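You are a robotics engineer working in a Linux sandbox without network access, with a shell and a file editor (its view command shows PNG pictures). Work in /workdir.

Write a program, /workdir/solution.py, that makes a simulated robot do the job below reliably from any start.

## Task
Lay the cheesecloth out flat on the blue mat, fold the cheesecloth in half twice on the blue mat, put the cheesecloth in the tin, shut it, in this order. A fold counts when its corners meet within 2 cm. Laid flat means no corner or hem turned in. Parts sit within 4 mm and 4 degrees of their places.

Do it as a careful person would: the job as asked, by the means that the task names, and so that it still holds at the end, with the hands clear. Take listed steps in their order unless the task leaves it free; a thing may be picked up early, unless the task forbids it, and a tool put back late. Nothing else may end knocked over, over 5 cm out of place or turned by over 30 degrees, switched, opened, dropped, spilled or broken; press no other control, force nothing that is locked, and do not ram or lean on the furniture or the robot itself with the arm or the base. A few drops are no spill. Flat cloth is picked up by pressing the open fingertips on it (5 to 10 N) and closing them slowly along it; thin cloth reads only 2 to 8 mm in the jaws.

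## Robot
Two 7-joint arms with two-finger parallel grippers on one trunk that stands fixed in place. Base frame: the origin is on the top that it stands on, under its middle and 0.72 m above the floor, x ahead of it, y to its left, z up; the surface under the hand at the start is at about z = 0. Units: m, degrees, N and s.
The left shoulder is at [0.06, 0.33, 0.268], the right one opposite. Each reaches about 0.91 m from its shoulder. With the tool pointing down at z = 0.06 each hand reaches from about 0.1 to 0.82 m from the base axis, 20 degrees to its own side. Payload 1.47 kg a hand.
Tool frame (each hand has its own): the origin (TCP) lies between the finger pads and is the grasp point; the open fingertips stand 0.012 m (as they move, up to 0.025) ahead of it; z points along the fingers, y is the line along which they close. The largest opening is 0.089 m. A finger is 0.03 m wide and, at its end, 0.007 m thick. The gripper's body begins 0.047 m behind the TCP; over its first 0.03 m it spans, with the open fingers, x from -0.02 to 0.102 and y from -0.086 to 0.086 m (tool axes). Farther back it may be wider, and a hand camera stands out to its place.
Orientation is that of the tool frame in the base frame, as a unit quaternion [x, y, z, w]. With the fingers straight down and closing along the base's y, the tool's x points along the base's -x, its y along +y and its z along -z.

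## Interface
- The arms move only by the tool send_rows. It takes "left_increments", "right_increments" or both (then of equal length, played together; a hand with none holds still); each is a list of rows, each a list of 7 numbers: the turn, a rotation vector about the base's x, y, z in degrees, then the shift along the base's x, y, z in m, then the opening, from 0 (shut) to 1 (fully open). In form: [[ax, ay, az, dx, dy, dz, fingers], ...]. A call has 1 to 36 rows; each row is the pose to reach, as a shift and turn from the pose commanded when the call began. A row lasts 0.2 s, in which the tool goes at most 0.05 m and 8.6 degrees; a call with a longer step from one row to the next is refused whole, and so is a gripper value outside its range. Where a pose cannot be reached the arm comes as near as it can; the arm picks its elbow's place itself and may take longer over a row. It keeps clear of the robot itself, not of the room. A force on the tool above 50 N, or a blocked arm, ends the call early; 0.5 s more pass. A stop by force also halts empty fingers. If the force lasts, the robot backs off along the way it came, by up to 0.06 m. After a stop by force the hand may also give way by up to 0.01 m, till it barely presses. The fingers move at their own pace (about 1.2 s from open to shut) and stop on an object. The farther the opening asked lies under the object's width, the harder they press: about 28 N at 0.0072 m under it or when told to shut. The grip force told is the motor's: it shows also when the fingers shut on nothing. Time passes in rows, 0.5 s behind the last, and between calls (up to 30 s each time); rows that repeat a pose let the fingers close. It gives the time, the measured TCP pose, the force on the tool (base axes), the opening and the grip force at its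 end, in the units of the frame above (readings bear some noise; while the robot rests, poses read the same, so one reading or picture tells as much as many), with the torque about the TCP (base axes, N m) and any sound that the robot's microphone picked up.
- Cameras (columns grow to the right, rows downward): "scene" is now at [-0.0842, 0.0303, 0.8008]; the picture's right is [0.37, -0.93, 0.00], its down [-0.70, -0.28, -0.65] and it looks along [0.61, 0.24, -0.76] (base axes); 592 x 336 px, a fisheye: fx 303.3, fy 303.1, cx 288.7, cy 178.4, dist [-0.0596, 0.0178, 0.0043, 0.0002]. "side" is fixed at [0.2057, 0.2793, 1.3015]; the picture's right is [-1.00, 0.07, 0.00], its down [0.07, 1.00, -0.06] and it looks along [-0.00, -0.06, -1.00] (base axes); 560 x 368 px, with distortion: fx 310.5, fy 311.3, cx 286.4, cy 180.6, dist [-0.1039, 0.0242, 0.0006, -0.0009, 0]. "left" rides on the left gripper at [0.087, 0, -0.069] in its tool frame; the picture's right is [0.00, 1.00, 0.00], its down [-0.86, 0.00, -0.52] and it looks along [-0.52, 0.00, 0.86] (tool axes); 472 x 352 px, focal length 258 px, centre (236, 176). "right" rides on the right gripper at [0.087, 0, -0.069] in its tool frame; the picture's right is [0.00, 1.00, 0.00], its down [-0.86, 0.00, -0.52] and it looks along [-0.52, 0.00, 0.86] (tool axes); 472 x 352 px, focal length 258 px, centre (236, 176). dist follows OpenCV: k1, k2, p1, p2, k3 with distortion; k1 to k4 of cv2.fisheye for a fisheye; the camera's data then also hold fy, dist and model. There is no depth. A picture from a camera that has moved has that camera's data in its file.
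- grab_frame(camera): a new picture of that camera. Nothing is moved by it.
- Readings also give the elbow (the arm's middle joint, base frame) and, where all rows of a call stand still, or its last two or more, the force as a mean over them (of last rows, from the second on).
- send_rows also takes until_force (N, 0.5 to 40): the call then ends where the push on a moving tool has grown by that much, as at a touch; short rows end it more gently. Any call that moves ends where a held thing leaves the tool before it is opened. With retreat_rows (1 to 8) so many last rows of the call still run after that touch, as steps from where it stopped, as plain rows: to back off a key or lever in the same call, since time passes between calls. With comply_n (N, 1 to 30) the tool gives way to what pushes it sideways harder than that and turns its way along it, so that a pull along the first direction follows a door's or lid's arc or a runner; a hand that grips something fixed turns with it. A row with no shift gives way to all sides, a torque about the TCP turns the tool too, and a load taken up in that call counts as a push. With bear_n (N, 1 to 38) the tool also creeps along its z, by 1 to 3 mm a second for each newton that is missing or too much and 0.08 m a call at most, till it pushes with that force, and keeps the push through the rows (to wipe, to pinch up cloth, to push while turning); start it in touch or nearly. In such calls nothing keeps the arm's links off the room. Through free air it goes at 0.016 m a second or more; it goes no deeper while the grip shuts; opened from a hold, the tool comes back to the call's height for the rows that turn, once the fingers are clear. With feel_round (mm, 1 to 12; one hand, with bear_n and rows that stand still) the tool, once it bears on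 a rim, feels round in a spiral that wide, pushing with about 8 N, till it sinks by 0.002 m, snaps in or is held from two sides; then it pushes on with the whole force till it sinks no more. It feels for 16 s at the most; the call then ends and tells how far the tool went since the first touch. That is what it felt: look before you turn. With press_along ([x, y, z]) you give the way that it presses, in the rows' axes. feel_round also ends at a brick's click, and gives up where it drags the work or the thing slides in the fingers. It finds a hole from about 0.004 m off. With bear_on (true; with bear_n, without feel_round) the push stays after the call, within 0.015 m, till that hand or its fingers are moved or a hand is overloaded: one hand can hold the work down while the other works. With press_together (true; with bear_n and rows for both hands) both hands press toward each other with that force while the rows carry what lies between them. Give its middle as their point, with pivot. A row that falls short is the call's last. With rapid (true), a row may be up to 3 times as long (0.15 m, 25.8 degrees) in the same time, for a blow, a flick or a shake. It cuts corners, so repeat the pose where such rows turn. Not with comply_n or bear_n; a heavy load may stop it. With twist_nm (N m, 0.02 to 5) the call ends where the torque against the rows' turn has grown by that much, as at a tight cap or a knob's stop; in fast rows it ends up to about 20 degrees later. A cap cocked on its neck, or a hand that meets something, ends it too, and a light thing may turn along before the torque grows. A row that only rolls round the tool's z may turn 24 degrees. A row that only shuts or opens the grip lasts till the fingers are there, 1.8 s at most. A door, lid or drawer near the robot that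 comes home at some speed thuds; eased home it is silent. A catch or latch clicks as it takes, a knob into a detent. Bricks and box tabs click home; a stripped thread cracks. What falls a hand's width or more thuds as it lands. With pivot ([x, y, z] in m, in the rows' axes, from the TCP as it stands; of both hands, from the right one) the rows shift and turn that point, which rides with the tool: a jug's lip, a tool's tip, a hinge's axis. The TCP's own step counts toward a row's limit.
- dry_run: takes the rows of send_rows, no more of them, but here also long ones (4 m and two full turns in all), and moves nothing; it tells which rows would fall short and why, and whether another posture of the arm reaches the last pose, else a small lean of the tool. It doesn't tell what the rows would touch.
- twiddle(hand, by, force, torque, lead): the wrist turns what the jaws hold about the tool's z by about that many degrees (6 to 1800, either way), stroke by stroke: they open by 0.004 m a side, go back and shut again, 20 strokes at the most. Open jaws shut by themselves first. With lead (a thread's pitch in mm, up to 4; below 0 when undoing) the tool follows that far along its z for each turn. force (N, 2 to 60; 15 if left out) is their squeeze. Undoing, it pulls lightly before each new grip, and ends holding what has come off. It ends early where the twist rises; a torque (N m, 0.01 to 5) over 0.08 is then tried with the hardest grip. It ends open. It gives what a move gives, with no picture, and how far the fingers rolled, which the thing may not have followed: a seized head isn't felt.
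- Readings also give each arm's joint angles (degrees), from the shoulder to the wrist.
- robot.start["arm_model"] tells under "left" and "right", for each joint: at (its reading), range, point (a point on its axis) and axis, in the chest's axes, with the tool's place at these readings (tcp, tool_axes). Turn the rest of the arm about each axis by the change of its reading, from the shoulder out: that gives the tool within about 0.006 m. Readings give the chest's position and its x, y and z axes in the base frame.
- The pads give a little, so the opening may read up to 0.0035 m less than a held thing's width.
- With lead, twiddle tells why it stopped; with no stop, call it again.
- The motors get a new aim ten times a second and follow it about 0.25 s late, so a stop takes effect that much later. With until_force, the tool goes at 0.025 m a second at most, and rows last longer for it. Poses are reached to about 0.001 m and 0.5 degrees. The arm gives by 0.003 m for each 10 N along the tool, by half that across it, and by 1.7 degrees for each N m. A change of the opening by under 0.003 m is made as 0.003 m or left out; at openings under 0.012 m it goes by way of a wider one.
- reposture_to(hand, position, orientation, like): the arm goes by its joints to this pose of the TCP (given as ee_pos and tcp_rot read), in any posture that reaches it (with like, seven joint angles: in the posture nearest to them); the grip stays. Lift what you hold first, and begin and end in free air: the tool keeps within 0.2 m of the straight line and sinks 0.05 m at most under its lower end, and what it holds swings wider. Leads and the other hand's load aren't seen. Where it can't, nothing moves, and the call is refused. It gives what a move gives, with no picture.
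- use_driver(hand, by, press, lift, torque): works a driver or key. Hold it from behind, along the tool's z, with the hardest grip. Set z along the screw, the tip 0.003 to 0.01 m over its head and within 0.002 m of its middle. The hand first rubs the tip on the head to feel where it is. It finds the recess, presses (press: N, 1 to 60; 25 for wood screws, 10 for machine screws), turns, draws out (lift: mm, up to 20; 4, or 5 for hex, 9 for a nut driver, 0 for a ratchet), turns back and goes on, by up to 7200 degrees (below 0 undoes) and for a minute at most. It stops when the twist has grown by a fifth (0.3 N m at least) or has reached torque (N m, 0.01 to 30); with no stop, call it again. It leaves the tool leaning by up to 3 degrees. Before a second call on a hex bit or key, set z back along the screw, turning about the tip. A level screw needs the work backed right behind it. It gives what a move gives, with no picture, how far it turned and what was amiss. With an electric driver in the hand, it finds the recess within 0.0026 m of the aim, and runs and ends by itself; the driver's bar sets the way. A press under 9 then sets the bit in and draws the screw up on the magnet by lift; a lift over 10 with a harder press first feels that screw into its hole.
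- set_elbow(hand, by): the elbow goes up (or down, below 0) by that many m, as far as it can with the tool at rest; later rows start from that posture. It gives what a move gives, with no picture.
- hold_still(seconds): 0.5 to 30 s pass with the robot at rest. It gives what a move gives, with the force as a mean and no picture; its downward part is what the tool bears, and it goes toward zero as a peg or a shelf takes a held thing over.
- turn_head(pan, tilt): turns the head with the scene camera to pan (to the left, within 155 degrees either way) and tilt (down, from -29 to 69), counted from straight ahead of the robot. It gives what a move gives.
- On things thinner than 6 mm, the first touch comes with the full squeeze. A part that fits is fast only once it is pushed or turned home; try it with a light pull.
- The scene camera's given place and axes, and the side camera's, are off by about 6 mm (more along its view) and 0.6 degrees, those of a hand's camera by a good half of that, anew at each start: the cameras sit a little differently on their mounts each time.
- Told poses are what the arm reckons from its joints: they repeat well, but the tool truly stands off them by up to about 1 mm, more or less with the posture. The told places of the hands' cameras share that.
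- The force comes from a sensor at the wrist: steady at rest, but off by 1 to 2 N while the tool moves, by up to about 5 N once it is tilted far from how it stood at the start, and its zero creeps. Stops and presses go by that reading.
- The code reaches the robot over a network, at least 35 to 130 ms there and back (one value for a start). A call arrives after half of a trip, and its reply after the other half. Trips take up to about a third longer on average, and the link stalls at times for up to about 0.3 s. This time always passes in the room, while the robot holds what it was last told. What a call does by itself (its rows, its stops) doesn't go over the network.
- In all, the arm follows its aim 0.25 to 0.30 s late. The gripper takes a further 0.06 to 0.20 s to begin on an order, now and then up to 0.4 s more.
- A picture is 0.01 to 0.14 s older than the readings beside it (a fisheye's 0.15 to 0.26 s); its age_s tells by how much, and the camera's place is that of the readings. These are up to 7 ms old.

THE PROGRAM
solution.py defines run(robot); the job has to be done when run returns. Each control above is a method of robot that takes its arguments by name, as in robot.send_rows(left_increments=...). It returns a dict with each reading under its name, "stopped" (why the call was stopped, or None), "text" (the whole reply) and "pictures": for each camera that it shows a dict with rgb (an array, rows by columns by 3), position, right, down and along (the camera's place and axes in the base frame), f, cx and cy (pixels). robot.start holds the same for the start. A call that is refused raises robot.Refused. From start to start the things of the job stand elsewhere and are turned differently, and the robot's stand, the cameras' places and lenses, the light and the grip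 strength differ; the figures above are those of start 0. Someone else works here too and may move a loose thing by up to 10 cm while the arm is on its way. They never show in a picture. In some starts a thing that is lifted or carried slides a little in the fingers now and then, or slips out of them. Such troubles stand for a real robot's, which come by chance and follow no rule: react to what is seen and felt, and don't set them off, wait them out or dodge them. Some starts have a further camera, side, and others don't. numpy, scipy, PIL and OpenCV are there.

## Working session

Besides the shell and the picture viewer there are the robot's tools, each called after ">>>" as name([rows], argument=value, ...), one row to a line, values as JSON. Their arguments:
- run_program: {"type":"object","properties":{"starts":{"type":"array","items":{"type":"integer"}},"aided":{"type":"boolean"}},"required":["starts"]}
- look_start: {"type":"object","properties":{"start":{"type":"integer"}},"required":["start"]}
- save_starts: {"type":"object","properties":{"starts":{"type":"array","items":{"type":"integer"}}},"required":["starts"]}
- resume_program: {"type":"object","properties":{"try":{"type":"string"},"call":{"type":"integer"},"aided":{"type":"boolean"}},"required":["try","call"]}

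Start 0 reads:
time: 0.0
left_ee_pos: [0.0678, 0.7305, 0.3283]
left_tcp_rot: [-0.001, 1.0, 0.0, -0.001]
left_ft_force: [0.0, 0.0, 0.0]
left_ft_torque: [0.0, 0.0, 0.0]
left_finger_gap: 0.0887
left_gripper_force: 0.1
left_joint angles: [-85.2, -15.3, -3.1, 116.3, -0.9, 79.0, 92.0]
left_elbow: [0.055, 0.3041, 0.5651]
right_ee_pos: [0.4555, 0.0821, 0.2733]
right_tcp_rot: [0.0, 1.0, 0.0, 0.0]
right_ft_force: [0.0, 0.0, 0.0]
right_ft_torque: [0.0, 0.0, 0.0]
right_finger_gap: 0.0887
right_gripper_force: 0.0
right_joint angles: [41.5, 18.9, 5.7, 85.3, -1.9, 75.9, -132.6]
right_elbow: [0.165, -0.2301, 0.528]
chest position: [0.0001, 0.0, 0.2679]
chest axes: [[1.0, 0.0, 0.0], [0.0, 1.0, 0.0], [0.0, 0.0, 1.0]]
head pan, tilt: [21.8, 49.2]
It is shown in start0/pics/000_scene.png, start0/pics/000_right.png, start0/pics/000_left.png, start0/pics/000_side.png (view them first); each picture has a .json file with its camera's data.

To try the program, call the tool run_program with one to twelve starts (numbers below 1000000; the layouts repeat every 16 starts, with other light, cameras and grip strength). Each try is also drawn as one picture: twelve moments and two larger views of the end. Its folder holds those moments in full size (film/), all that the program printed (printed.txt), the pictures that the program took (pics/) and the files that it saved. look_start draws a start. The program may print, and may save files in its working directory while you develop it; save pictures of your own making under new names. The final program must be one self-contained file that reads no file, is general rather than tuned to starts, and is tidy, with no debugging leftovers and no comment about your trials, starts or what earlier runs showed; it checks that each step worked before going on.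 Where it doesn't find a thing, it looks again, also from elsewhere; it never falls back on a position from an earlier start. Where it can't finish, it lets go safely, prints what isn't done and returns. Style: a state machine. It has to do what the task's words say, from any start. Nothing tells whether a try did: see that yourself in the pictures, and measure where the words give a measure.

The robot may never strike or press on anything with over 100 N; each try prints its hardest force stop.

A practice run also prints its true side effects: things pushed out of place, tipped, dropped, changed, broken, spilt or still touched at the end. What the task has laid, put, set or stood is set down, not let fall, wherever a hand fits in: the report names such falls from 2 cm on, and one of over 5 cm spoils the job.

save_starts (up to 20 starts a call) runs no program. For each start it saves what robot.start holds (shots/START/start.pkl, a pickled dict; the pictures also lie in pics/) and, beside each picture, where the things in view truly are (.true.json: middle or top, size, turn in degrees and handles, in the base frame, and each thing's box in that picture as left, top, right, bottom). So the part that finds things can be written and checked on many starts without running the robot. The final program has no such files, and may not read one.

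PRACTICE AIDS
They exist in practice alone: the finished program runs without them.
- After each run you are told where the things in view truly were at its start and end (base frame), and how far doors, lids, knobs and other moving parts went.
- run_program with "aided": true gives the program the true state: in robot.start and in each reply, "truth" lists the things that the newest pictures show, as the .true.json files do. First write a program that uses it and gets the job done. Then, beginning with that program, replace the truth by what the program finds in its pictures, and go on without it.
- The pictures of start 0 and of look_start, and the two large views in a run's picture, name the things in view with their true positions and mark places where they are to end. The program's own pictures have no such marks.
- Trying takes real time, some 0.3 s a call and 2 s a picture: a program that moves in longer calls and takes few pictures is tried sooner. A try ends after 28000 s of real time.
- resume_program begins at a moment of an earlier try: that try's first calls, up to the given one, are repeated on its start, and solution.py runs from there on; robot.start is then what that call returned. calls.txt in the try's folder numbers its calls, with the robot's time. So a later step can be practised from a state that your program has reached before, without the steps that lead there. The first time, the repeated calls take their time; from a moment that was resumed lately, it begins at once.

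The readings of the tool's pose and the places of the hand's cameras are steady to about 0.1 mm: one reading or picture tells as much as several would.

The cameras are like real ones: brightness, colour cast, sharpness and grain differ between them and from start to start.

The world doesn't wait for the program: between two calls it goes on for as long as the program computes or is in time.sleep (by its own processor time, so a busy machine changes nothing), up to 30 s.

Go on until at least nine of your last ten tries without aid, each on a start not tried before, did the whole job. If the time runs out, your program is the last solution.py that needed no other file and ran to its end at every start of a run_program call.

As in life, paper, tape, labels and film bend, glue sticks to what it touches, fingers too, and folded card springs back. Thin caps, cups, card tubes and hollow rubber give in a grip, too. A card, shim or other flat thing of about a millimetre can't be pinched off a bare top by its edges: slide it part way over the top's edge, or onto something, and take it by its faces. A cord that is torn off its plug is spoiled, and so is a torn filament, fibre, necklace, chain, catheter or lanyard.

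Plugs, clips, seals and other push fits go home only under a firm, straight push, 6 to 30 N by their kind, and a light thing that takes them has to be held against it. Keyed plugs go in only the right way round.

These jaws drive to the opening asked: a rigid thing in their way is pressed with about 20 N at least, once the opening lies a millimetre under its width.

```bash
cd /workdir; ls -laR . | head -50; cat start0/pics/*.json; nproc; free -g; python3 -V
```

```text
.:
total 16
drwxr-xr-x  4 agent agent 4096 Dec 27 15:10 .
drwxr-xr-x 22 root  root  4096 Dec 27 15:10 ..
drwxr-xr-x  2 agent agent 4096 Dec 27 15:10 pics
drwxr-xr-x  3 agent agent 4096 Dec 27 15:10 start0

./pics:
total 8
drwxr-xr-x 2 agent agent 4096 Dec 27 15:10 .
drwxr-xr-x 4 agent agent 4096 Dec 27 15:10 ..

./start0:
total 12
drwxr-xr-x 3 agent agent 4096 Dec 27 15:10 .
drwxr-xr-x 4 agent agent 4096 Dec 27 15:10 ..
drwxr-xr-x 2 agent agent 4096 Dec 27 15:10 pics

./start0/pics:
total 936
drwxr-xr-x 2 agent agent   4096 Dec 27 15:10 .
drwxr-xr-x 3 agent agent   4096 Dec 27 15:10 ..
-rw-r--r-- 1 agent agent    191 Jan  1  1970 000_left.json
-rw-r--r-- 1 agent agent 210308 Jan  1  1970 000_left.png
-rw-r--r-- 1 agent agent    191 Jan  1  1970 000_right.json
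-rw-r--r-- 1 agent agent 199002 Jan  1  1970 000_right.png
-rw-r--r-- 1 agent agent    274 Jan  1  1970 000_scene.json
-rw-r--r-- 1 agent agent 252779 Jan  1  1970 000_scene.png
-rw-r--r-- 1 agent agent    277 Jan  1  1970 000_side.json
-rw-r--r-- 1 agent agent 264238 Jan  1  1970 000_side.png
{"position": [-0.0195, 0.7302, 0.3978], "right": [-0.001, 1.0, -0.0], "down": [0.8566, 0.0009, 0.516], "along": [0.516, 0.0005, -0.8566], "f": 258.4, "cx": 236.0, "cy": 176.0, "age_s": 0.111}{"position": [0.3687, 0.0817, 0.3426], "right": [0.0005, 1.0, 0.0007], "down": [0.856, -0.0008, 0.517], "along": [0.517, 0.0004, -0.856], "f": 258.4, "cx": 236.0, "cy": 176.0, "age_s": 0.081}{"position": [-0.0842, 0.0303, 0.8008], "right": [0.3713, -0.9285, 0.0], "down": [-0.7028, -0.281, -0.6535], "along": [0.6068, 0.2426, -0.7569], "f": 303.3, "cx": 288.7, "cy": 178.4, "fy": 303.1, "dist": [-0.0596, 0.0178, 0.0043, 0.0002], "model": "fisheye", "age_s": 0.213}{"position": [0.2057, 0.2793, 1.3015], "right": [-0.9975, 0.0704, 0.0], "down": [0.0703, 0.9958, -0.0579], "along": [-0.0041, -0.0578, -0.9983], "f": 310.5, "cx": 286.4, "cy": 180.6, "fy": 311.3, "dist": [-0.1039, 0.0242, 0.0006, -0.0009, 0], "model": "radial", "age_s": 0.112}2
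               total        used        free      shared  buff/cache   available
Mem:               3           0           3           0           0           3
Swap:              0           0           0
Python 3.13.15
```

View /workdir/start0/pics/000_scene.png

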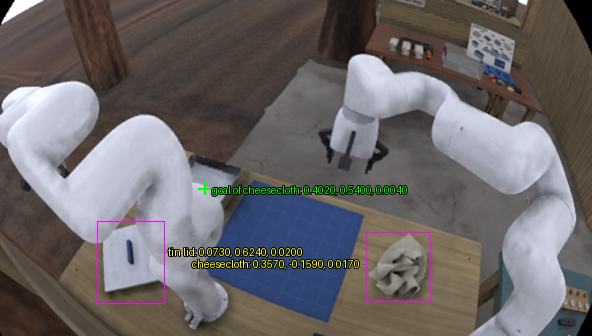

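View /workdir/start0/pics/000_right.png

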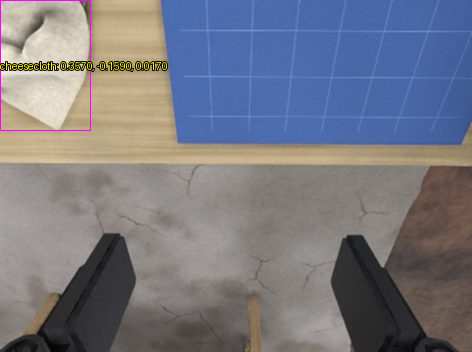

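View /workdir/start0/pics/000_left.png

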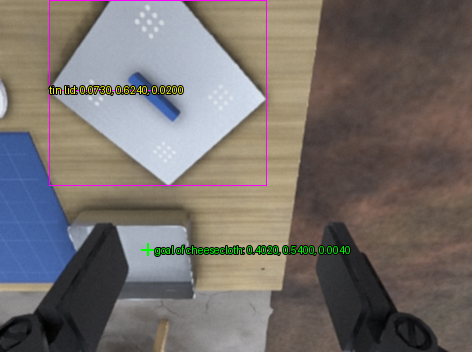

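View /workdir/start0/pics/000_side.png

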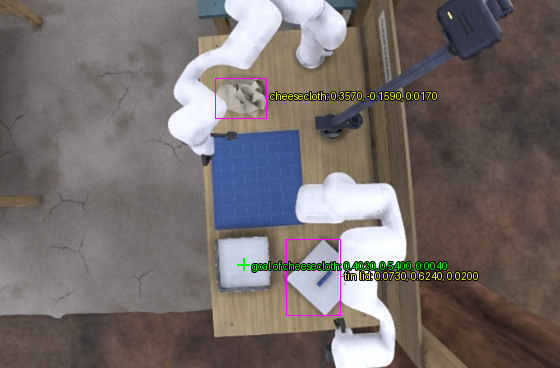

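>>> save_starts(starts=[0,1,2,3,4,5,6,7,8,9,10,11,12,13,14,15])

```text
shots/0: start.pkl, pics/000_scene.true.json, pics/000_right.true.json, pics/000_left.true.json, pics/000_side.true.json
shots/1: start.pkl, pics/000_scene.true.json, pics/000_right.true.json, pics/000_left.true.json, pics/000_side.true.json
shots/2: start.pkl, pics/000_scene.true.json, pics/000_right.true.json, pics/000_left.true.json, pics/000_side.true.json
shots/3: start.pkl, pics/000_scene.true.json, pics/000_right.true.json, pics/000_left.true.json, pics/000_side.true.json
shots/4: start.pkl, pics/000_scene.true.json, pics/000_right.true.json, pics/000_left.true.json, pics/000_side.true.json
shots/5: start.pkl, pics/000_scene.true.json, pics/000_right.true.json, pics/000_left.true.json, pics/000_side.true.json
shots/6: start.pkl, pics/000_scene.true.json, pics/000_right.true.json, pics/000_left.true.json, pics/000_side.true.json
shots/7: start.pkl, pics/000_scene.true.json, pics/000_right.true.json, pics/000_left.true.json, pics/000_side.true.json
shots/8: start.pkl, pics/000_scene.true.json, pics/000_right.true.json, pics/000_left.true.json, pics/000_side.true.json
shots/9: start.pkl, pics/000_scene.true.json, pics/000_right.true.json, pics/000_left.true.json, pics/000_side.true.json
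shots/10: start.pkl, pics/000_scene.true.json, pics/000_right.true.json, pics/000_left.true.json, pics/000_side.true.json
shots/11: start.pkl, pics/000_scene.true.json, pics/000_right.true.json, pics/000_left.true.json, pics/000_side.true.json
shots/12: start.pkl, pics/000_scene.true.json, pics/000_right.true.json, pics/000_left.true.json, pics/000_side.true.json
shots/13: start.pkl, pics/000_scene.true.json, pics/000_right.true.json, pics/000_left.true.json, pics/000_side.true.json
shots/14: start.pkl, pics/000_scene.true.json, pics/000_right.true.json, pics/000_left.true.json, pics/000_side.true.json
shots/15: start.pkl, pics/000_scene.true.json, pics/000_right.true.json, pics/000_left.true.json, pics/000_side.true.json
```

```bash
cd /workdir; ls -R shots/0; for f in shots/0/pics/*.true.json; do echo $f; cat $f; echo; done; python3 -c "
import pickle
d=pickle.load(open('shots/0/start.pkl','rb'))
for k,v in d.items():
    if k=='pictures':
        for c,p in v.items(): print(c,{a:(b if a!='rgb' else b.shape) for a,b in p.items()})
    else: print(k,repr(v))
"; pip list 2>/dev/null
```

```text
shots/0:
pics
start.pkl

shots/0/pics:
000_left.json
000_left.png
000_left.true.json
000_right.json
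000_right.png
000_right.true.json
000_scene.json
000_scene.png
000_scene.true.json
000_side.json
000_side.png
000_side.true.json
shots/0/pics/000_left.true.json
{"time_s": 0.0, "things": [{"name": "cheesecloth", "centre": [0.357, -0.159, 0.017], "corners": [[0.277, -0.201, 0.006], [0.436, -0.227, 0.013], [0.497, -0.163, 0.002], [0.316, -0.063, 0.001]], "top_z": 0.051, "own_corners": [[0.275, -0.187, 0.003], [0.284, -0.099, 0.001], [0.316, -0.063, 0.001], [0.497, -0.163, 0.002]], "lies_open": 0.32}, {"name": "blue mat", "top": [0.325, 0.2, 0.003], "size": [0.4, 0.38], "yaw": 90.0}, {"name": "tin", "top": [0.402, 0.54, 0.004], "size": [0.208, 0.208], "yaw": 90.0}, {"name": "tin lid", "centre": [0.073, 0.624, 0.02], "size": [0.224, 0.224, 0.04], "yaw": 43.0, "tilt": 0, "foot_top_z": [0.0, 0.04], "box": [49, 0, 266, 185]}]}
shots/0/pics/000_right.true.json
{"time_s": 0.0, "things": [{"name": "cheesecloth", "centre": [0.357, -0.159, 0.017], "corners": [[0.277, -0.201, 0.006], [0.436, -0.227, 0.013], [0.497, -0.163, 0.002], [0.316, -0.063, 0.001]], "top_z": 0.051, "own_corners": [[0.275, -0.187, 0.003], [0.284, -0.099, 0.001], [0.316, -0.063, 0.001], [0.497, -0.163, 0.002]], "lies_open": 0.32, "box": [0, 0, 90, 130]}, {"name": "blue mat", "top": [0.325, 0.2, 0.003], "size": [0.4, 0.38], "yaw": 90.0}, {"name": "tin", "top": [0.402, 0.54, 0.004], "size": [0.208, 0.208], "yaw": 90.0}, {"name": "tin lid", "centre": [0.073, 0.624, 0.02], "size": [0.224, 0.224, 0.04], "yaw": 43.0, "tilt": 0, "foot_top_z": [0.0, 0.04]}]}
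shots/0/pics/000_scene.true.json
{"time_s": 0.0, "things": [{"name": "cheesecloth", "centre": [0.357, -0.159, 0.017], "corners": [[0.277, -0.201, 0.006], [0.436, -0.227, 0.013], [0.497, -0.163, 0.002], [0.316, -0.063, 0.001]], "top_z": 0.051, "own_corners": [[0.275, -0.187, 0.003], [0.284, -0.099, 0.001], [0.316, -0.063, 0.001], [0.497, -0.163, 0.002]], "lies_open": 0.32, "box": [366, 232, 430, 301]}, {"name": "blue mat", "top": [0.325, 0.2, 0.003], "size": [0.4, 0.38], "yaw": 90.0}, {"name": "tin", "top": [0.402, 0.54, 0.004], "size": [0.208, 0.208], "yaw": 90.0}, {"name": "tin lid", "centre": [0.073, 0.624, 0.02], "size": [0.224, 0.224, 0.04], "yaw": 43.0, "tilt": 0, "foot_top_z": [0.0, 0.04], "box": [97, 221, 164, 303]}]}
shots/0/pics/000_side.true.json
{"time_s": 0.0, "things": [{"name": "cheesecloth", "centre": [0.357, -0.159, 0.017], "corners": [[0.277, -0.201, 0.006], [0.436, -0.227, 0.013], [0.497, -0.163, 0.002], [0.316, -0.063, 0.001]], "top_z": 0.051, "own_corners": [[0.275, -0.187, 0.003], [0.284, -0.099, 0.001], [0.316, -0.063, 0.001], [0.497, -0.163, 0.002]], "lies_open": 0.32, "box": [215, 78, 266, 118]}, {"name": "blue mat", "top": [0.325, 0.2, 0.003], "size": [0.4, 0.38], "yaw": 90.0}, {"name": "tin", "top": [0.402, 0.54, 0.004], "size": [0.208, 0.208], "yaw": 90.0}, {"name": "tin lid", "centre": [0.073, 0.624, 0.02], "size": [0.224, 0.224, 0.04], "yaw": 43.0, "tilt": 0, "foot_top_z": [0.0, 0.04], "box": [286, 239, 340, 315]}]}
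stopped None
text 'time: 0.0\nleft_ee_pos: [0.0678, 0.7305, 0.3283]\nleft_tcp_rot: [-0.001, 1.0, 0.0, -0.001]\nleft_ft_force: [0.0, 0.0, 0.0]\nleft_ft_torque: [0.0, 0.0, 0.0]\nleft_finger_gap: 0.0887\nleft_gripper_force: 0.1\nleft_joint angles: [-85.2, -15.3, -3.1, 116.3, -0.9, 79.0, 92.0]\nleft_elbow: [0.055, 0.3041, 0.5651]\nright_ee_pos: [0.4555, 0.0821, 0.2733]\nright_tcp_rot: [0.0, 1.0, 0.0, 0.0]\nright_ft_force: [0.0, 0.0, 0.0]\nright_ft_torque: [0.0, 0.0, 0.0]\nright_finger_gap: 0.0887\nright_gripper_force: 0.0\nright_joint angles: [41.5, 18.9, 5.7, 85.3, -1.9, 75.9, -132.6]\nright_elbow: [0.165, -0.2301, 0.528]\nchest position: [0.0001, 0.0, 0.2679]\nchest axes: [[1.0, 0.0, 0.0], [0.0, 1.0, 0.0], [0.0, 0.0, 1.0]]\nhead pan, tilt: [21.8, 49.2]'
time 0.0
left_ee_pos [0.0678, 0.7305, 0.3283]
left_tcp_rot [-0.001, 1.0, 0.0, -0.001]
left_ft_force [0.0, 0.0, 0.0]
left_ft_torque [0.0, 0.0, 0.0]
left_finger_gap 0.0887
left_gripper_force 0.1
left_joint angles [-85.2, -15.3, -3.1, 116.3, -0.9, 79.0, 92.0]
left_elbow [0.055, 0.3041, 0.5651]
right_ee_pos [0.4555, 0.0821, 0.2733]
right_tcp_rot [0.0, 1.0, 0.0, 0.0]
right_ft_force [0.0, 0.0, 0.0]
right_ft_torque [0.0, 0.0, 0.0]
right_finger_gap 0.0887
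right_gripper_force 0.0
right_joint angles [41.5, 18.9, 5.7, 85.3, -1.9, 75.9, -132.6]
right_elbow [0.165, -0.2301, 0.528]
chest position [0.0001, 0.0, 0.2679]
chest axes [[1.0, 0.0, 0.0], [0.0, 1.0, 0.0], [0.0, 0.0, 1.0]]
head pan, tilt [21.8, 49.2]
scene {'position': array([-0.0842,  0.0303,  0.8008]), 'right': array([ 0.3713, -0.9285,  0.    ]), 'down': array([-0.7028, -0.281 , -0.6535]), 'along': array([ 0.6068,  0.2426, -0.7569]), 'f': 303.3, 'cx': 288.7, 'cy': 178.4, 'fy': 303.1, 'dist': array([-0.0596,  0.0178,  0.0043,  0.0002]), 'model': 'fisheye', 'age_s': 0.213, 'rgb': (336, 592, 3)}
right {'position': array([0.3687, 0.0817, 0.3426]), 'right': array([5.e-04, 1.e+00, 7.e-04]), 'down': array([ 8.56e-01, -8.00e-04,  5.17e-01]), 'along': array([ 5.17e-01,  4.00e-04, -8.56e-01]), 'f': 258.4, 'cx': 236.0, 'cy': 176.0, 'age_s': 0.081, 'rgb': (352, 472, 3)}
left {'position': array([-0.0195,  0.7302,  0.3978]), 'right': array([-0.001,  1.   , -0.   ]), 'down': array([0.8566, 0.0009, 0.516 ]), 'along': array([ 5.160e-01,  5.000e-04, -8.566e-01]), 'f': 258.4, 'cx': 236.0, 'cy': 176.0, 'age_s': 0.111, 'rgb': (352, 472, 3)}
side {'position': array([0.2057, 0.2793, 1.3015]), 'right': array([-0.9975,  0.0704,  0.    ]), 'down': array([ 0.0703,  0.9958, -0.0579]), 'along': array([-0.0041, -0.0578, -0.9983]), 'f': 310.5, 'cx': 286.4, 'cy': 180.6, 'fy': 311.3, 'dist': array([-0.1039,  0.0242,  0.0006, -0.0009,  0.    ]), 'model': 'radial', 'age_s': 0.112, 'rgb': (368, 560, 3)}
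arm_model {'left': {'at': [-85.22, -15.26, -3.13, 116.28, -0.9, 78.99, 92.0], 'range': [[-175.0, 175.0], [-116.0, 118.0], [-175.0, 175.0], [-3.0, 181.0], [-175.0, 175.0], [-95.0, 178.0], [-175.0, 175.0]], 'point': [[0.06, 0.33, 0.0], [0.06, 0.33, 0.0], [0.0536, 0.2531, 0.2827], [0.0549, 0.3038, 0.2965], [0.0655, 0.6546, 0.307], [0.0655, 0.6546, 0.307], [0.068, 0.7305, 0.21]], 'axis': [[0.0, 0.0, -1.0], [-0.9965, 0.0833, 0.0], [0.0219, 0.2624, -0.9647], [-0.9994, 0.0306, -0.0144], [-0.0328, -0.981, 0.1914], [-0.9994, 0.0337, 0.0011], [0.0011, 0.0003, 1.0]], 'slides': [False, False, False, False, False, False, False], 'tcp': [0.0678, 0.7305, 0.0602], 'tool_axes': [[-1.0, -0.0012, 0.0011], [-0.0012, 1.0, -0.0003], [-0.0011, -0.0003, -1.0]]}, 'right': {'at': [41.52, 18.89, 5.71, 85.3, -1.89, 75.89, -132.6], 'range': [[-175.0, 175.0], [-116.0, 118.0], [-175.0, 175.0], [-3.0, 181.0], [-175.0, 175.0], [-95.0, 178.0], [-175.0, 175.0]], 'point': [[0.06, -0.33, 0.0], [0.06, -0.33, 0.0], [0.131, -0.2671, 0.2773], [0.1646, -0.2305, 0.2603], [0.4041, 0.0262, 0.2521], [0.4041, 0.0262, 0.2521], [0.4556, 0.0821, 0.1551]], 'axis': [[0.0, 0.0, 1.0], [-0.6629, 0.7487, 0.0], [0.2424, 0.2146, 0.9462], [-0.7301, 0.6826, 0.0322], [0.6567, 0.7138, -0.2435], [-0.7359, 0.6771, 0.0003], [0.0, 0.0004, -1.0]], 'slides': [False, False, False, False, False, False, False], 'tcp': [0.4556, 0.0822, 0.0053], 'tool_axes': [[-1.0, 0.0003, 0.0], [0.0003, 1.0, 0.0004], [0.0, 0.0004, -1.0]]}}
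```

```bash
cd /workdir; python3 - <<'E'
import pickle,json,numpy as np
from PIL import Image
for s in range(16):
    d=pickle.load(open(f'shots/{s}/start.pkl','rb'))
    t=json.load(open(f'shots/{s}/pics/000_scene.true.json'))
    print(s,list(d['pictures']),d['left_ee_pos'],d['left_tcp_rot'],d['right_ee_pos'],d['right_tcp_rot'],d['head pan, tilt'],d['chest position'],d['pictures']['scene']['position'], d['arm_model']['left']['point'][0],d['arm_model']['right']['point'][0])
    for th in t['things']:
        th.pop('box',None); print('    ',th)
for cam in ['scene','side']:
  for h in range(2):
    W=Image.new('RGB',(592*3,368*3))
    for i in range(8):
        d=pickle.load(open(f'shots/{h*8+i}/start.pkl','rb'))
        if cam in d['pictures']:
            W.paste(Image.fromarray(d['pictures'][cam]['rgb']),((i%3)*592,(i//3)*368))
    W.save(f'pics/m_{cam}{h}.png')
E
python3 -c "import cv2,scipy,numpy;print(cv2.__version__,scipy.__version__,numpy.__version__)"; python3 -c "import mujoco"; python3 -c "import matplotlib"; which gcc g++ cc
```

```text
0 ['scene', 'right', 'left', 'side'] [0.0678, 0.7305, 0.3283] [-0.001, 1.0, 0.0, -0.001] [0.4555, 0.0821, 0.2733] [0.0, 1.0, 0.0, 0.0] [21.8, 49.2] [0.0001, 0.0, 0.2679] [-0.0842  0.0303  0.8008] [0.06, 0.33, 0.0] [0.06, -0.33, 0.0]
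     {'name': 'cheesecloth', 'centre': [0.357, -0.159, 0.017], 'corners': [[0.277, -0.201, 0.006], [0.436, -0.227, 0.013], [0.497, -0.163, 0.002], [0.316, -0.063, 0.001]], 'top_z': 0.051, 'own_corners': [[0.275, -0.187, 0.003], [0.284, -0.099, 0.001], [0.316, -0.063, 0.001], [0.497, -0.163, 0.002]], 'lies_open': 0.32}
     {'name': 'blue mat', 'top': [0.325, 0.2, 0.003], 'size': [0.4, 0.38], 'yaw': 90.0}
     {'name': 'tin', 'top': [0.402, 0.54, 0.004], 'size': [0.208, 0.208], 'yaw': 90.0}
     {'name': 'tin lid', 'centre': [0.073, 0.624, 0.02], 'size': [0.224, 0.224, 0.04], 'yaw': 43.0, 'tilt': 0, 'foot_top_z': [0.0, 0.04]}
1 ['scene', 'right', 'left', 'side'] [0.3869, 0.531, 0.246] [0.0, 1.0, 0.0, -0.001] [0.3845, 0.0741, 0.3511] [0.0, 1.0, 0.0, 0.0] [37.2, 68.8] [0.0001, -0.0001, 0.2678] [-0.1138  0.0351  0.7767] [0.06, 0.33, 0.0] [0.06, -0.33, 0.0]
     {'name': 'cheesecloth', 'centre': [0.208, -0.137, 0.018], 'corners': [[0.158, -0.024, 0.002], [0.142, -0.208, 0.012], [0.363, -0.167, 0.001], [0.297, -0.06, 0.005]], 'top_z': 0.059, 'own_corners': [[0.127, -0.19, 0.001], [0.116, -0.099, 0.001], [0.158, -0.024, 0.002], [0.363, -0.167, 0.001]], 'lies_open': 0.37}
     {'name': 'blue mat', 'top': [0.225, 0.25, 0.003], 'size': [0.4, 0.38], 'yaw': 90.0}
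     {'name': 'tin', 'top': [0.302, 0.59, 0.004], 'size': [0.208, 0.208], 'yaw': 90.0}
     {'name': 'tin lid', 'centre': [0.007, 0.719, 0.02], 'size': [0.224, 0.224, 0.04], 'yaw': -37.0, 'tilt': 0, 'foot_top_z': [0.0, 0.04]}
     {'name': 'tin', 'centre': [0.302, 0.59, 0.025], 'size': [0.214, 0.214, 0.05], 'yaw': 90.0, 'tilt': 0, 'foot_top_z': [0.0, 0.05]}
2 ['scene', 'right', 'left', 'side'] [0.4441, 0.4622, 0.2818] [0.0, 1.0, 0.0, -0.001] [0.4624, 0.0178, 0.3428] [-0.001, 1.0, 0.0, 0.0] [37.9, 49.6] [0.0001, 0.0001, 0.2679] [-0.0959  0.0497  0.8002] [0.06, 0.33, 0.0] [0.06, -0.33, 0.0]
     {'name': 'cheesecloth', 'centre': [0.231, -0.187, 0.016], 'corners': [[0.136, -0.217, 0.015], [0.358, -0.258, 0.002], [0.319, -0.135, 0.007], [0.207, -0.071, 0.001]], 'top_z': 0.054, 'own_corners': [[0.134, -0.193, 0.004], [0.153, -0.105, 0.001], [0.207, -0.071, 0.001], [0.358, -0.258, 0.002]], 'lies_open': 0.36}
     {'name': 'blue mat', 'top': [0.275, 0.25, 0.003], 'size': [0.4, 0.38], 'yaw': 90.0}
     {'name': 'tin', 'top': [0.352, 0.59, 0.004], 'size': [0.208, 0.208], 'yaw': 90.0}
     {'name': 'tin lid', 'centre': [0.025, 0.634, 0.02], 'size': [0.224, 0.224, 0.04], 'yaw': 78.0, 'tilt': 0, 'foot_top_z': [0.0, 0.04]}
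     {'name': 'tin', 'centre': [0.352, 0.59, 0.025], 'size': [0.214, 0.214, 0.05], 'yaw': 90.0, 'tilt': 0, 'foot_top_z': [0.0, 0.05]}
3 ['scene', 'right', 'left', 'side'] [0.1862, 0.7101, 0.3517] [0.0, 1.0, 0.0, 0.0] [0.4547, 0.0852, 0.3] [0.0, 1.0, 0.0, -0.001] [27.7, 68.8] [0.0001, -0.0002, 0.268] [-0.1087  0.0269  0.7767] [0.06, 0.33, 0.0] [0.06, -0.33, 0.0]
     {'name': 'cheesecloth', 'centre': [0.307, -0.122, 0.019], 'corners': [[0.239, -0.028, 0.008], [0.251, -0.202, 0.009], [0.46, -0.141, 0.002], [0.383, -0.036, 0.001]], 'top_z': 0.061, 'own_corners': [[0.234, -0.184, 0.001], [0.236, -0.085, 0.001], [0.239, -0.028, 0.008], [0.46, -0.141, 0.002]], 'lies_open': 0.37}
     {'name': 'blue mat', 'top': [0.275, 0.25, 0.003], 'size': [0.4, 0.38], 'yaw': 90.0}
     {'name': 'tin', 'top': [0.352, 0.59, 0.004], 'size': [0.208, 0.208], 'yaw': 90.0}
     {'name': 'tin lid', 'centre': [0.002, 0.628, 0.02], 'size': [0.224, 0.224, 0.04], 'yaw': 73.0, 'tilt': 0, 'foot_top_z': [0.0, 0.04]}
     {'name': 'tin', 'centre': [0.352, 0.59, 0.025], 'size': [0.214, 0.214, 0.05], 'yaw': 90.0, 'tilt': 0, 'foot_top_z': [0.0, 0.05]}
4 ['scene', 'right', 'left', 'side'] [0.375, 0.5195, 0.3256] [0.0, 1.0, 0.0, 0.0] [0.4624, 0.0176, 0.3202] [0.0, 1.0, 0.0, 0.0] [52.6, 49.5] [-0.0001, 0.0002, 0.2679] [-0.1106  0.0645  0.8004] [0.06, 0.33, 0.0] [0.06, -0.33, 0.0]
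     {'name': 'cheesecloth', 'centre': [0.307, -0.13, 0.018], 'corners': [[0.213, -0.053, 0.001], [0.216, -0.164, 0.012], [0.443, -0.204, 0.001], [0.395, -0.084, 0.001]], 'top_z': 0.054, 'own_corners': [[0.217, -0.14, 0.001], [0.213, -0.053, 0.001], [0.297, -0.02, 0.001], [0.443, -0.204, 0.001]], 'lies_open': 0.36}
     {'name': 'blue mat', 'top': [0.325, 0.25, 0.003], 'size': [0.4, 0.38], 'yaw': 90.0}
     {'name': 'tin', 'top': [0.402, 0.59, 0.004], 'size': [0.208, 0.208], 'yaw': 90.0}
     {'name': 'tin lid', 'centre': [-0.012, 0.582, 0.02], 'size': [0.224, 0.224, 0.04], 'yaw': 94.0, 'tilt': 0, 'foot_top_z': [0.0, 0.04]}
     {'name': 'tin', 'centre': [0.402, 0.59, 0.025], 'size': [0.214, 0.214, 0.05], 'yaw': 90.0, 'tilt': 0, 'foot_top_z': [0.0, 0.05]}
5 ['scene', 'right', 'left', 'side'] [0.0677, 0.731, 0.3519] [-0.001, 1.0, 0.0, 0.001] [0.3857, 0.067, 0.3285] [0.0, 1.0, 0.0, 0.0] [49.9, 43.6] [0.0001, -0.0002, 0.2678] [-0.1042  0.0662  0.8089] [0.06, 0.33, 0.0] [0.06, -0.33, 0.0]
     {'name': 'cheesecloth', 'centre': [0.374, -0.121, 0.015], 'corners': [[0.271, -0.061, 0.001], [0.409, -0.201, 0.005], [0.516, -0.133, 0.012], [0.341, -0.014, 0.001]], 'top_z': 0.055, 'own_corners': [[0.289, -0.142, 0.009], [0.271, -0.061, 0.001], [0.341, -0.014, 0.001], [0.516, -0.133, 0.012]], 'lies_open': 0.34}
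     {'name': 'blue mat', 'top': [0.325, 0.25, 0.003], 'size': [0.4, 0.38], 'yaw': 90.0}
     {'name': 'tin', 'top': [0.402, 0.59, 0.004], 'size': [0.208, 0.208], 'yaw': 90.0}
     {'name': 'tin lid', 'centre': [0.088, 0.622, 0.02], 'size': [0.224, 0.224, 0.04], 'yaw': 164.0, 'tilt': 0, 'foot_top_z': [0.0, 0.04]}
6 ['scene', 'right', 'left', 'side'] [0.0678, 0.7304, 0.3517] [0.0, 1.0, 0.0, 0.0] [0.3904, 0.0328, 0.3046] [-0.001, 1.0, 0.0, 0.0] [12.7, 46.4] [-0.0001, 0.0, 0.268] [-0.0778  0.0184  0.8049] [0.06, 0.33, 0.0] [0.06, -0.33, 0.0]
     {'name': 'cheesecloth', 'centre': [0.391, -0.155, 0.019], 'corners': [[0.297, -0.171, 0.003], [0.516, -0.242, 0.001], [0.513, -0.169, 0.001], [0.385, -0.034, 0.001]], 'top_z': 0.059, 'own_corners': [[0.297, -0.158, 0.002], [0.332, -0.068, 0.001], [0.385, -0.034, 0.001], [0.516, -0.242, 0.001]], 'lies_open': 0.36}
     {'name': 'blue mat', 'top': [0.325, 0.2, 0.003], 'size': [0.4, 0.38], 'yaw': 90.0}
     {'name': 'tin', 'top': [0.402, 0.54, 0.004], 'size': [0.208, 0.208], 'yaw': 90.0}
     {'name': 'tin lid', 'centre': [0.097, 0.535, 0.02], 'size': [0.224, 0.224, 0.04], 'yaw': 104.0, 'tilt': 0, 'foot_top_z': [0.0, 0.04]}
7 ['scene', 'right', 'left', 'side'] [0.186, 0.7102, 0.3265] [0.0, 1.0, -0.001, 0.0] [0.3898, 0.0389, 0.3341] [0.0, 1.0, 0.0, 0.0] [44.6, 68.8] [-0.0001, -0.0001, 0.2681] [-0.1187  0.0408  0.7767] [0.06, 0.33, 0.0] [0.06, -0.33, 0.0]
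     {'name': 'cheesecloth', 'centre': [0.321, -0.179, 0.015], 'corners': [[0.227, -0.106, 0.001], [0.259, -0.235, 0.016], [0.462, -0.234, 0.001], [0.303, -0.061, 0.001]], 'top_z': 0.052, 'own_corners': [[0.231, -0.191, 0.003], [0.227, -0.106, 0.001], [0.303, -0.061, 0.001], [0.462, -0.234, 0.001]], 'lies_open': 0.35}
     {'name': 'blue mat', 'top': [0.275, 0.25, 0.003], 'size': [0.4, 0.38], 'yaw': 90.0}
     {'name': 'tin', 'top': [0.352, 0.59, 0.004], 'size': [0.208, 0.208], 'yaw': 90.0}
     {'name': 'tin lid', 'centre': [0.025, 0.585, 0.02], 'size': [0.224, 0.224, 0.04], 'yaw': 125.0, 'tilt': 0, 'foot_top_z': [0.0, 0.04]}
     {'name': 'tin', 'centre': [0.352, 0.59, 0.025], 'size': [0.214, 0.214, 0.05], 'yaw': 90.0, 'tilt': 0, 'foot_top_z': [0.0, 0.05]}
8 ['scene', 'right', 'left', 'side'] [0.1862, 0.7105, 0.2929] [-0.001, 1.0, 0.0, 0.001] [0.4618, 0.0306, 0.3259] [0.0, 1.0, 0.0, 0.0] [20.8, 68.8] [-0.0, -0.0, 0.2681] [-0.1058  0.0206  0.7768] [0.06, 0.33, 0.0] [0.06, -0.33, 0.0]
     {'name': 'cheesecloth', 'centre': [0.25, -0.139, 0.018], 'corners': [[0.151, -0.079, 0.001], [0.197, -0.198, 0.015], [0.396, -0.193, 0.001], [0.322, -0.067, 0.001]], 'top_z': 0.062, 'own_corners': [[0.164, -0.156, 0.007], [0.151, -0.079, 0.001], [0.219, -0.03, 0.001], [0.396, -0.193, 0.001]], 'lies_open': 0.36}
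     {'name': 'blue mat', 'top': [0.275, 0.25, 0.003], 'size': [0.4, 0.38], 'yaw': 90.0}
     {'name': 'tin', 'top': [0.352, 0.59, 0.004], 'size': [0.208, 0.208], 'yaw': 90.0}
     {'name': 'tin lid', 'centre': [0.004, 0.611, 0.02], 'size': [0.224, 0.224, 0.04], 'yaw': -128.0, 'tilt': 0, 'foot_top_z': [0.0, 0.04]}
     {'name': 'tin', 'centre': [0.352, 0.59, 0.025], 'size': [0.214, 0.214, 0.05], 'yaw': 90.0, 'tilt': 0, 'foot_top_z': [0.0, 0.05]}
9 ['scene', 'right', 'left', 'side'] [0.0679, 0.7304, 0.2759] [0.0, 1.0, 0.0, 0.0] [0.3874, 0.0582, 0.3296] [0.0, 1.0, 0.0, 0.0] [11.1, 56.9] [0.0, -0.0001, 0.268] [-0.0881  0.0141  0.7903] [0.06, 0.33, 0.0] [0.06, -0.33, 0.0]
     {'name': 'cheesecloth', 'centre': [0.343, -0.253, 0.016], 'corners': [[0.244, -0.215, 0.003], [0.383, -0.335, 0.014], [0.474, -0.271, 0.004], [0.302, -0.149, 0.001]], 'top_z': 0.052, 'own_corners': [[0.255, -0.277, 0.005], [0.249, -0.187, 0.001], [0.302, -0.149, 0.001], [0.474, -0.271, 0.004]], 'lies_open': 0.32}
     {'name': 'blue mat', 'top': [0.325, 0.2, 0.003], 'size': [0.4, 0.38], 'yaw': 90.0}
     {'name': 'tin', 'top': [0.402, 0.54, 0.004], 'size': [0.208, 0.208], 'yaw': 90.0}
     {'name': 'tin lid', 'centre': [0.083, 0.559, 0.02], 'size': [0.224, 0.224, 0.04], 'yaw': -63.0, 'tilt': 0, 'foot_top_z': [0.0, 0.04]}
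10 ['scene', 'right', 'left', 'side'] [0.068, 0.7303, 0.3068] [0.0, 1.0, 0.0, 0.0] [0.4598, 0.0526, 0.2716] [0.0, 1.0, 0.0, 0.0] [28.2, 44.9] [-0.0001, -0.0002, 0.268] [-0.0846  0.0404  0.8071] [0.06, 0.33, 0.0] [0.06, -0.33, 0.0]
     {'name': 'cheesecloth', 'centre': [0.292, -0.133, 0.017], 'corners': [[0.204, -0.181, 0.015], [0.439, -0.182, 0.002], [0.418, -0.111, 0.001], [0.264, -0.023, 0.001]], 'top_z': 0.051, 'own_corners': [[0.2, -0.157, 0.004], [0.229, -0.065, 0.001], [0.253, -0.032, 0.001], [0.439, -0.182, 0.002]], 'lies_open': 0.38}
     {'name': 'blue mat', 'top': [0.325, 0.2, 0.003], 'size': [0.4, 0.38], 'yaw': 90.0}
     {'name': 'tin', 'top': [0.402, 0.54, 0.004], 'size': [0.208, 0.208], 'yaw': 90.0}
     {'name': 'tin lid', 'centre': [0.108, 0.567, 0.02], 'size': [0.224, 0.224, 0.04], 'yaw': 120.0, 'tilt': 0, 'foot_top_z': [0.0, 0.04]}
11 ['scene', 'right', 'left', 'side'] [0.0683, 0.7304, 0.3521] [0.0, 1.0, 0.0, 0.0] [0.4616, 0.0317, 0.3205] [0.0, 1.0, 0.0, 0.0] [12.2, 68.8] [-0.0, 0.0, 0.268] [-0.1032  0.0123  0.7767] [0.06, 0.33, 0.0] [0.06, -0.33, 0.0]
     {'name': 'cheesecloth', 'centre': [0.279, -0.228, 0.017], 'corners': [[0.187, -0.164, 0.001], [0.334, -0.316, 0.002], [0.379, -0.243, 0.001], [0.253, -0.112, 0.001]], 'top_z': 0.052, 'own_corners': [[0.194, -0.245, 0.01], [0.187, -0.164, 0.001], [0.253, -0.112, 0.001], [0.379, -0.243, 0.001]], 'lies_open': 0.28}
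     {'name': 'blue mat', 'top': [0.325, 0.2, 0.003], 'size': [0.4, 0.38], 'yaw': 90.0}
     {'name': 'tin', 'top': [0.402, 0.54, 0.004], 'size': [0.208, 0.208], 'yaw': 90.0}
     {'name': 'tin lid', 'centre': [0.105, 0.593, 0.02], 'size': [0.224, 0.224, 0.04], 'yaw': 138.0, 'tilt': 0, 'foot_top_z': [0.0, 0.04]}
12 ['scene', 'right', 'left', 'side'] [0.4282, 0.4758, 0.2602] [0.0, 1.0, 0.0, 0.0] [0.3883, 0.0523, 0.3213] [0.0, 1.0, 0.0, 0.0] [24.2, 68.8] [0.0, -0.0002, 0.2681] [-0.107   0.0238  0.7767] [0.06, 0.33, 0.0] [0.06, -0.33, 0.0]
     {'name': 'cheesecloth', 'centre': [0.169, -0.117, 0.016], 'corners': [[0.077, -0.037, 0.001], [0.081, -0.147, 0.015], [0.295, -0.201, 0.002], [0.181, 0.001, 0.001]], 'top_z': 0.058, 'own_corners': [[0.076, -0.124, 0.002], [0.077, -0.037, 0.001], [0.181, 0.001, 0.001], [0.295, -0.201, 0.002]], 'lies_open': 0.35}
     {'name': 'blue mat', 'top': [0.225, 0.25, 0.003], 'size': [0.4, 0.38], 'yaw': 90.0}
     {'name': 'tin', 'top': [0.302, 0.59, 0.004], 'size': [0.208, 0.208], 'yaw': 90.0}
     {'name': 'tin lid', 'centre': [0.034, 0.649, 0.02], 'size': [0.224, 0.224, 0.04], 'yaw': 82.0, 'tilt': 0, 'foot_top_z': [0.0, 0.04]}
     {'name': 'tin', 'centre': [0.302, 0.59, 0.025], 'size': [0.214, 0.214, 0.05], 'yaw': 90.0, 'tilt': 0, 'foot_top_z': [0.0, 0.05]}
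13 ['scene', 'right', 'left', 'side'] [0.0684, 0.7303, 0.3489] [0.0, 1.0, 0.0, 0.0] [0.4589, 0.0544, 0.2607] [0.001, 1.0, -0.002, -0.001] [37.8, 68.8] [-0.0001, -0.0, 0.2681] [-0.1141  0.0355  0.7767] [0.06, 0.33, 0.0] [0.06, -0.33, 0.0]
     {'name': 'cheesecloth', 'centre': [0.237, -0.185, 0.018], 'corners': [[0.166, -0.095, 0.001], [0.164, -0.254, 0.004], [0.389, -0.193, 0.002], [0.347, -0.121, 0.02]], 'top_z': 0.057, 'own_corners': [[0.155, -0.244, 0.003], [0.156, -0.139, 0.001], [0.166, -0.095, 0.001], [0.389, -0.193, 0.002]], 'lies_open': 0.36}
     {'name': 'blue mat', 'top': [0.275, 0.15, 0.003], 'size': [0.4, 0.38], 'yaw': 90.0}
     {'name': 'tin', 'top': [0.352, 0.49, 0.004], 'size': [0.208, 0.208], 'yaw': 90.0}
     {'name': 'tin lid', 'centre': [0.044, 0.563, 0.02], 'size': [0.224, 0.224, 0.04], 'yaw': 48.0, 'tilt': 0, 'foot_top_z': [0.0, 0.04]}
14 ['scene', 'right', 'left', 'side'] [0.0937, 0.7291, 0.3017] [0.0, 1.0, 0.0, 0.0] [0.4625, -0.0141, 0.3025] [-0.001, 1.0, 0.0, 0.0] [23.9, 45.3] [-0.0001, 0.0, 0.2682] [-0.0821  0.0345  0.8064] [0.06, 0.33, 0.0] [0.06, -0.33, 0.0]
     {'name': 'cheesecloth', 'centre': [0.354, -0.195, 0.018], 'corners': [[0.25, -0.213, 0.012], [0.459, -0.304, 0.002], [0.453, -0.115, 0.001], [0.398, -0.07, 0.008]], 'top_z': 0.058, 'own_corners': [[0.251, -0.19, 0.001], [0.313, -0.118, 0.001], [0.398, -0.07, 0.008], [0.459, -0.304, 0.002]], 'lies_open': 0.37}
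     {'name': 'blue mat', 'top': [0.325, 0.15, 0.003], 'size': [0.4, 0.38], 'yaw': 90.0}
     {'name': 'tin', 'top': [0.402, 0.49, 0.004], 'size': [0.208, 0.208], 'yaw': 90.0}
     {'name': 'tin lid', 'centre': [0.092, 0.561, 0.02], 'size': [0.224, 0.224, 0.04], 'yaw': -90.0, 'tilt': 0, 'foot_top_z': [0.0, 0.04]}
15 ['scene', 'right', 'left', 'side'] [0.1859, 0.7102, 0.3514] [0.0, 1.0, 0.0, 0.001] [0.4625, 0.0197, 0.3497] [-0.001, 1.0, 0.0, 0.0] [14.2, 68.8] [0.0, 0.0001, 0.2679] [-0.1037  0.0143  0.7767] [0.06, 0.33, 0.0] [0.06, -0.33, 0.0]
     {'name': 'cheesecloth', 'centre': [0.226, -0.141, 0.019], 'corners': [[0.161, -0.061, 0.003], [0.245, -0.249, 0.014], [0.311, -0.211, 0.001], [0.241, -0.032, 0.001]], 'top_z': 0.056, 'own_corners': [[0.14, -0.136, 0.003], [0.178, -0.038, 0.001], [0.241, -0.032, 0.001], [0.311, -0.211, 0.001]], 'lies_open': 0.27}
     {'name': 'blue mat', 'top': [0.275, 0.25, 0.003], 'size': [0.4, 0.38], 'yaw': 90.0}
     {'name': 'tin', 'top': [0.352, 0.59, 0.004], 'size': [0.208, 0.208], 'yaw': 90.0}
     {'name': 'tin lid', 'centre': [0.039, 0.626, 0.02], 'size': [0.224, 0.224, 0.04], 'yaw': -162.0, 'tilt': 0, 'foot_top_z': [0.0, 0.04]}
     {'name': 'tin', 'centre': [0.352, 0.59, 0.025], 'size': [0.214, 0.214, 0.05], 'yaw': 90.0, 'tilt': 0, 'foot_top_z': [0.0, 0.05]}
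4.12.0 1.16.1 2.3.5Traceback (most recent call last):
  File "<string>", line 1, in <module>
    import matplotlib
ModuleNotFoundError: No module named 'matplotlib'
which: no gcc in (/usr/local/sbin:/usr/local/bin:/usr/sbin:/usr/bin:/sbin:/bin)
which: no g++ in (/usr/local/sbin:/usr/local/bin:/usr/sbin:/usr/bin:/sbin:/bin)
which: no cc in (/usr/local/sbin:/usr/local/bin:/usr/sbin:/usr/bin:/sbin:/bin)
```

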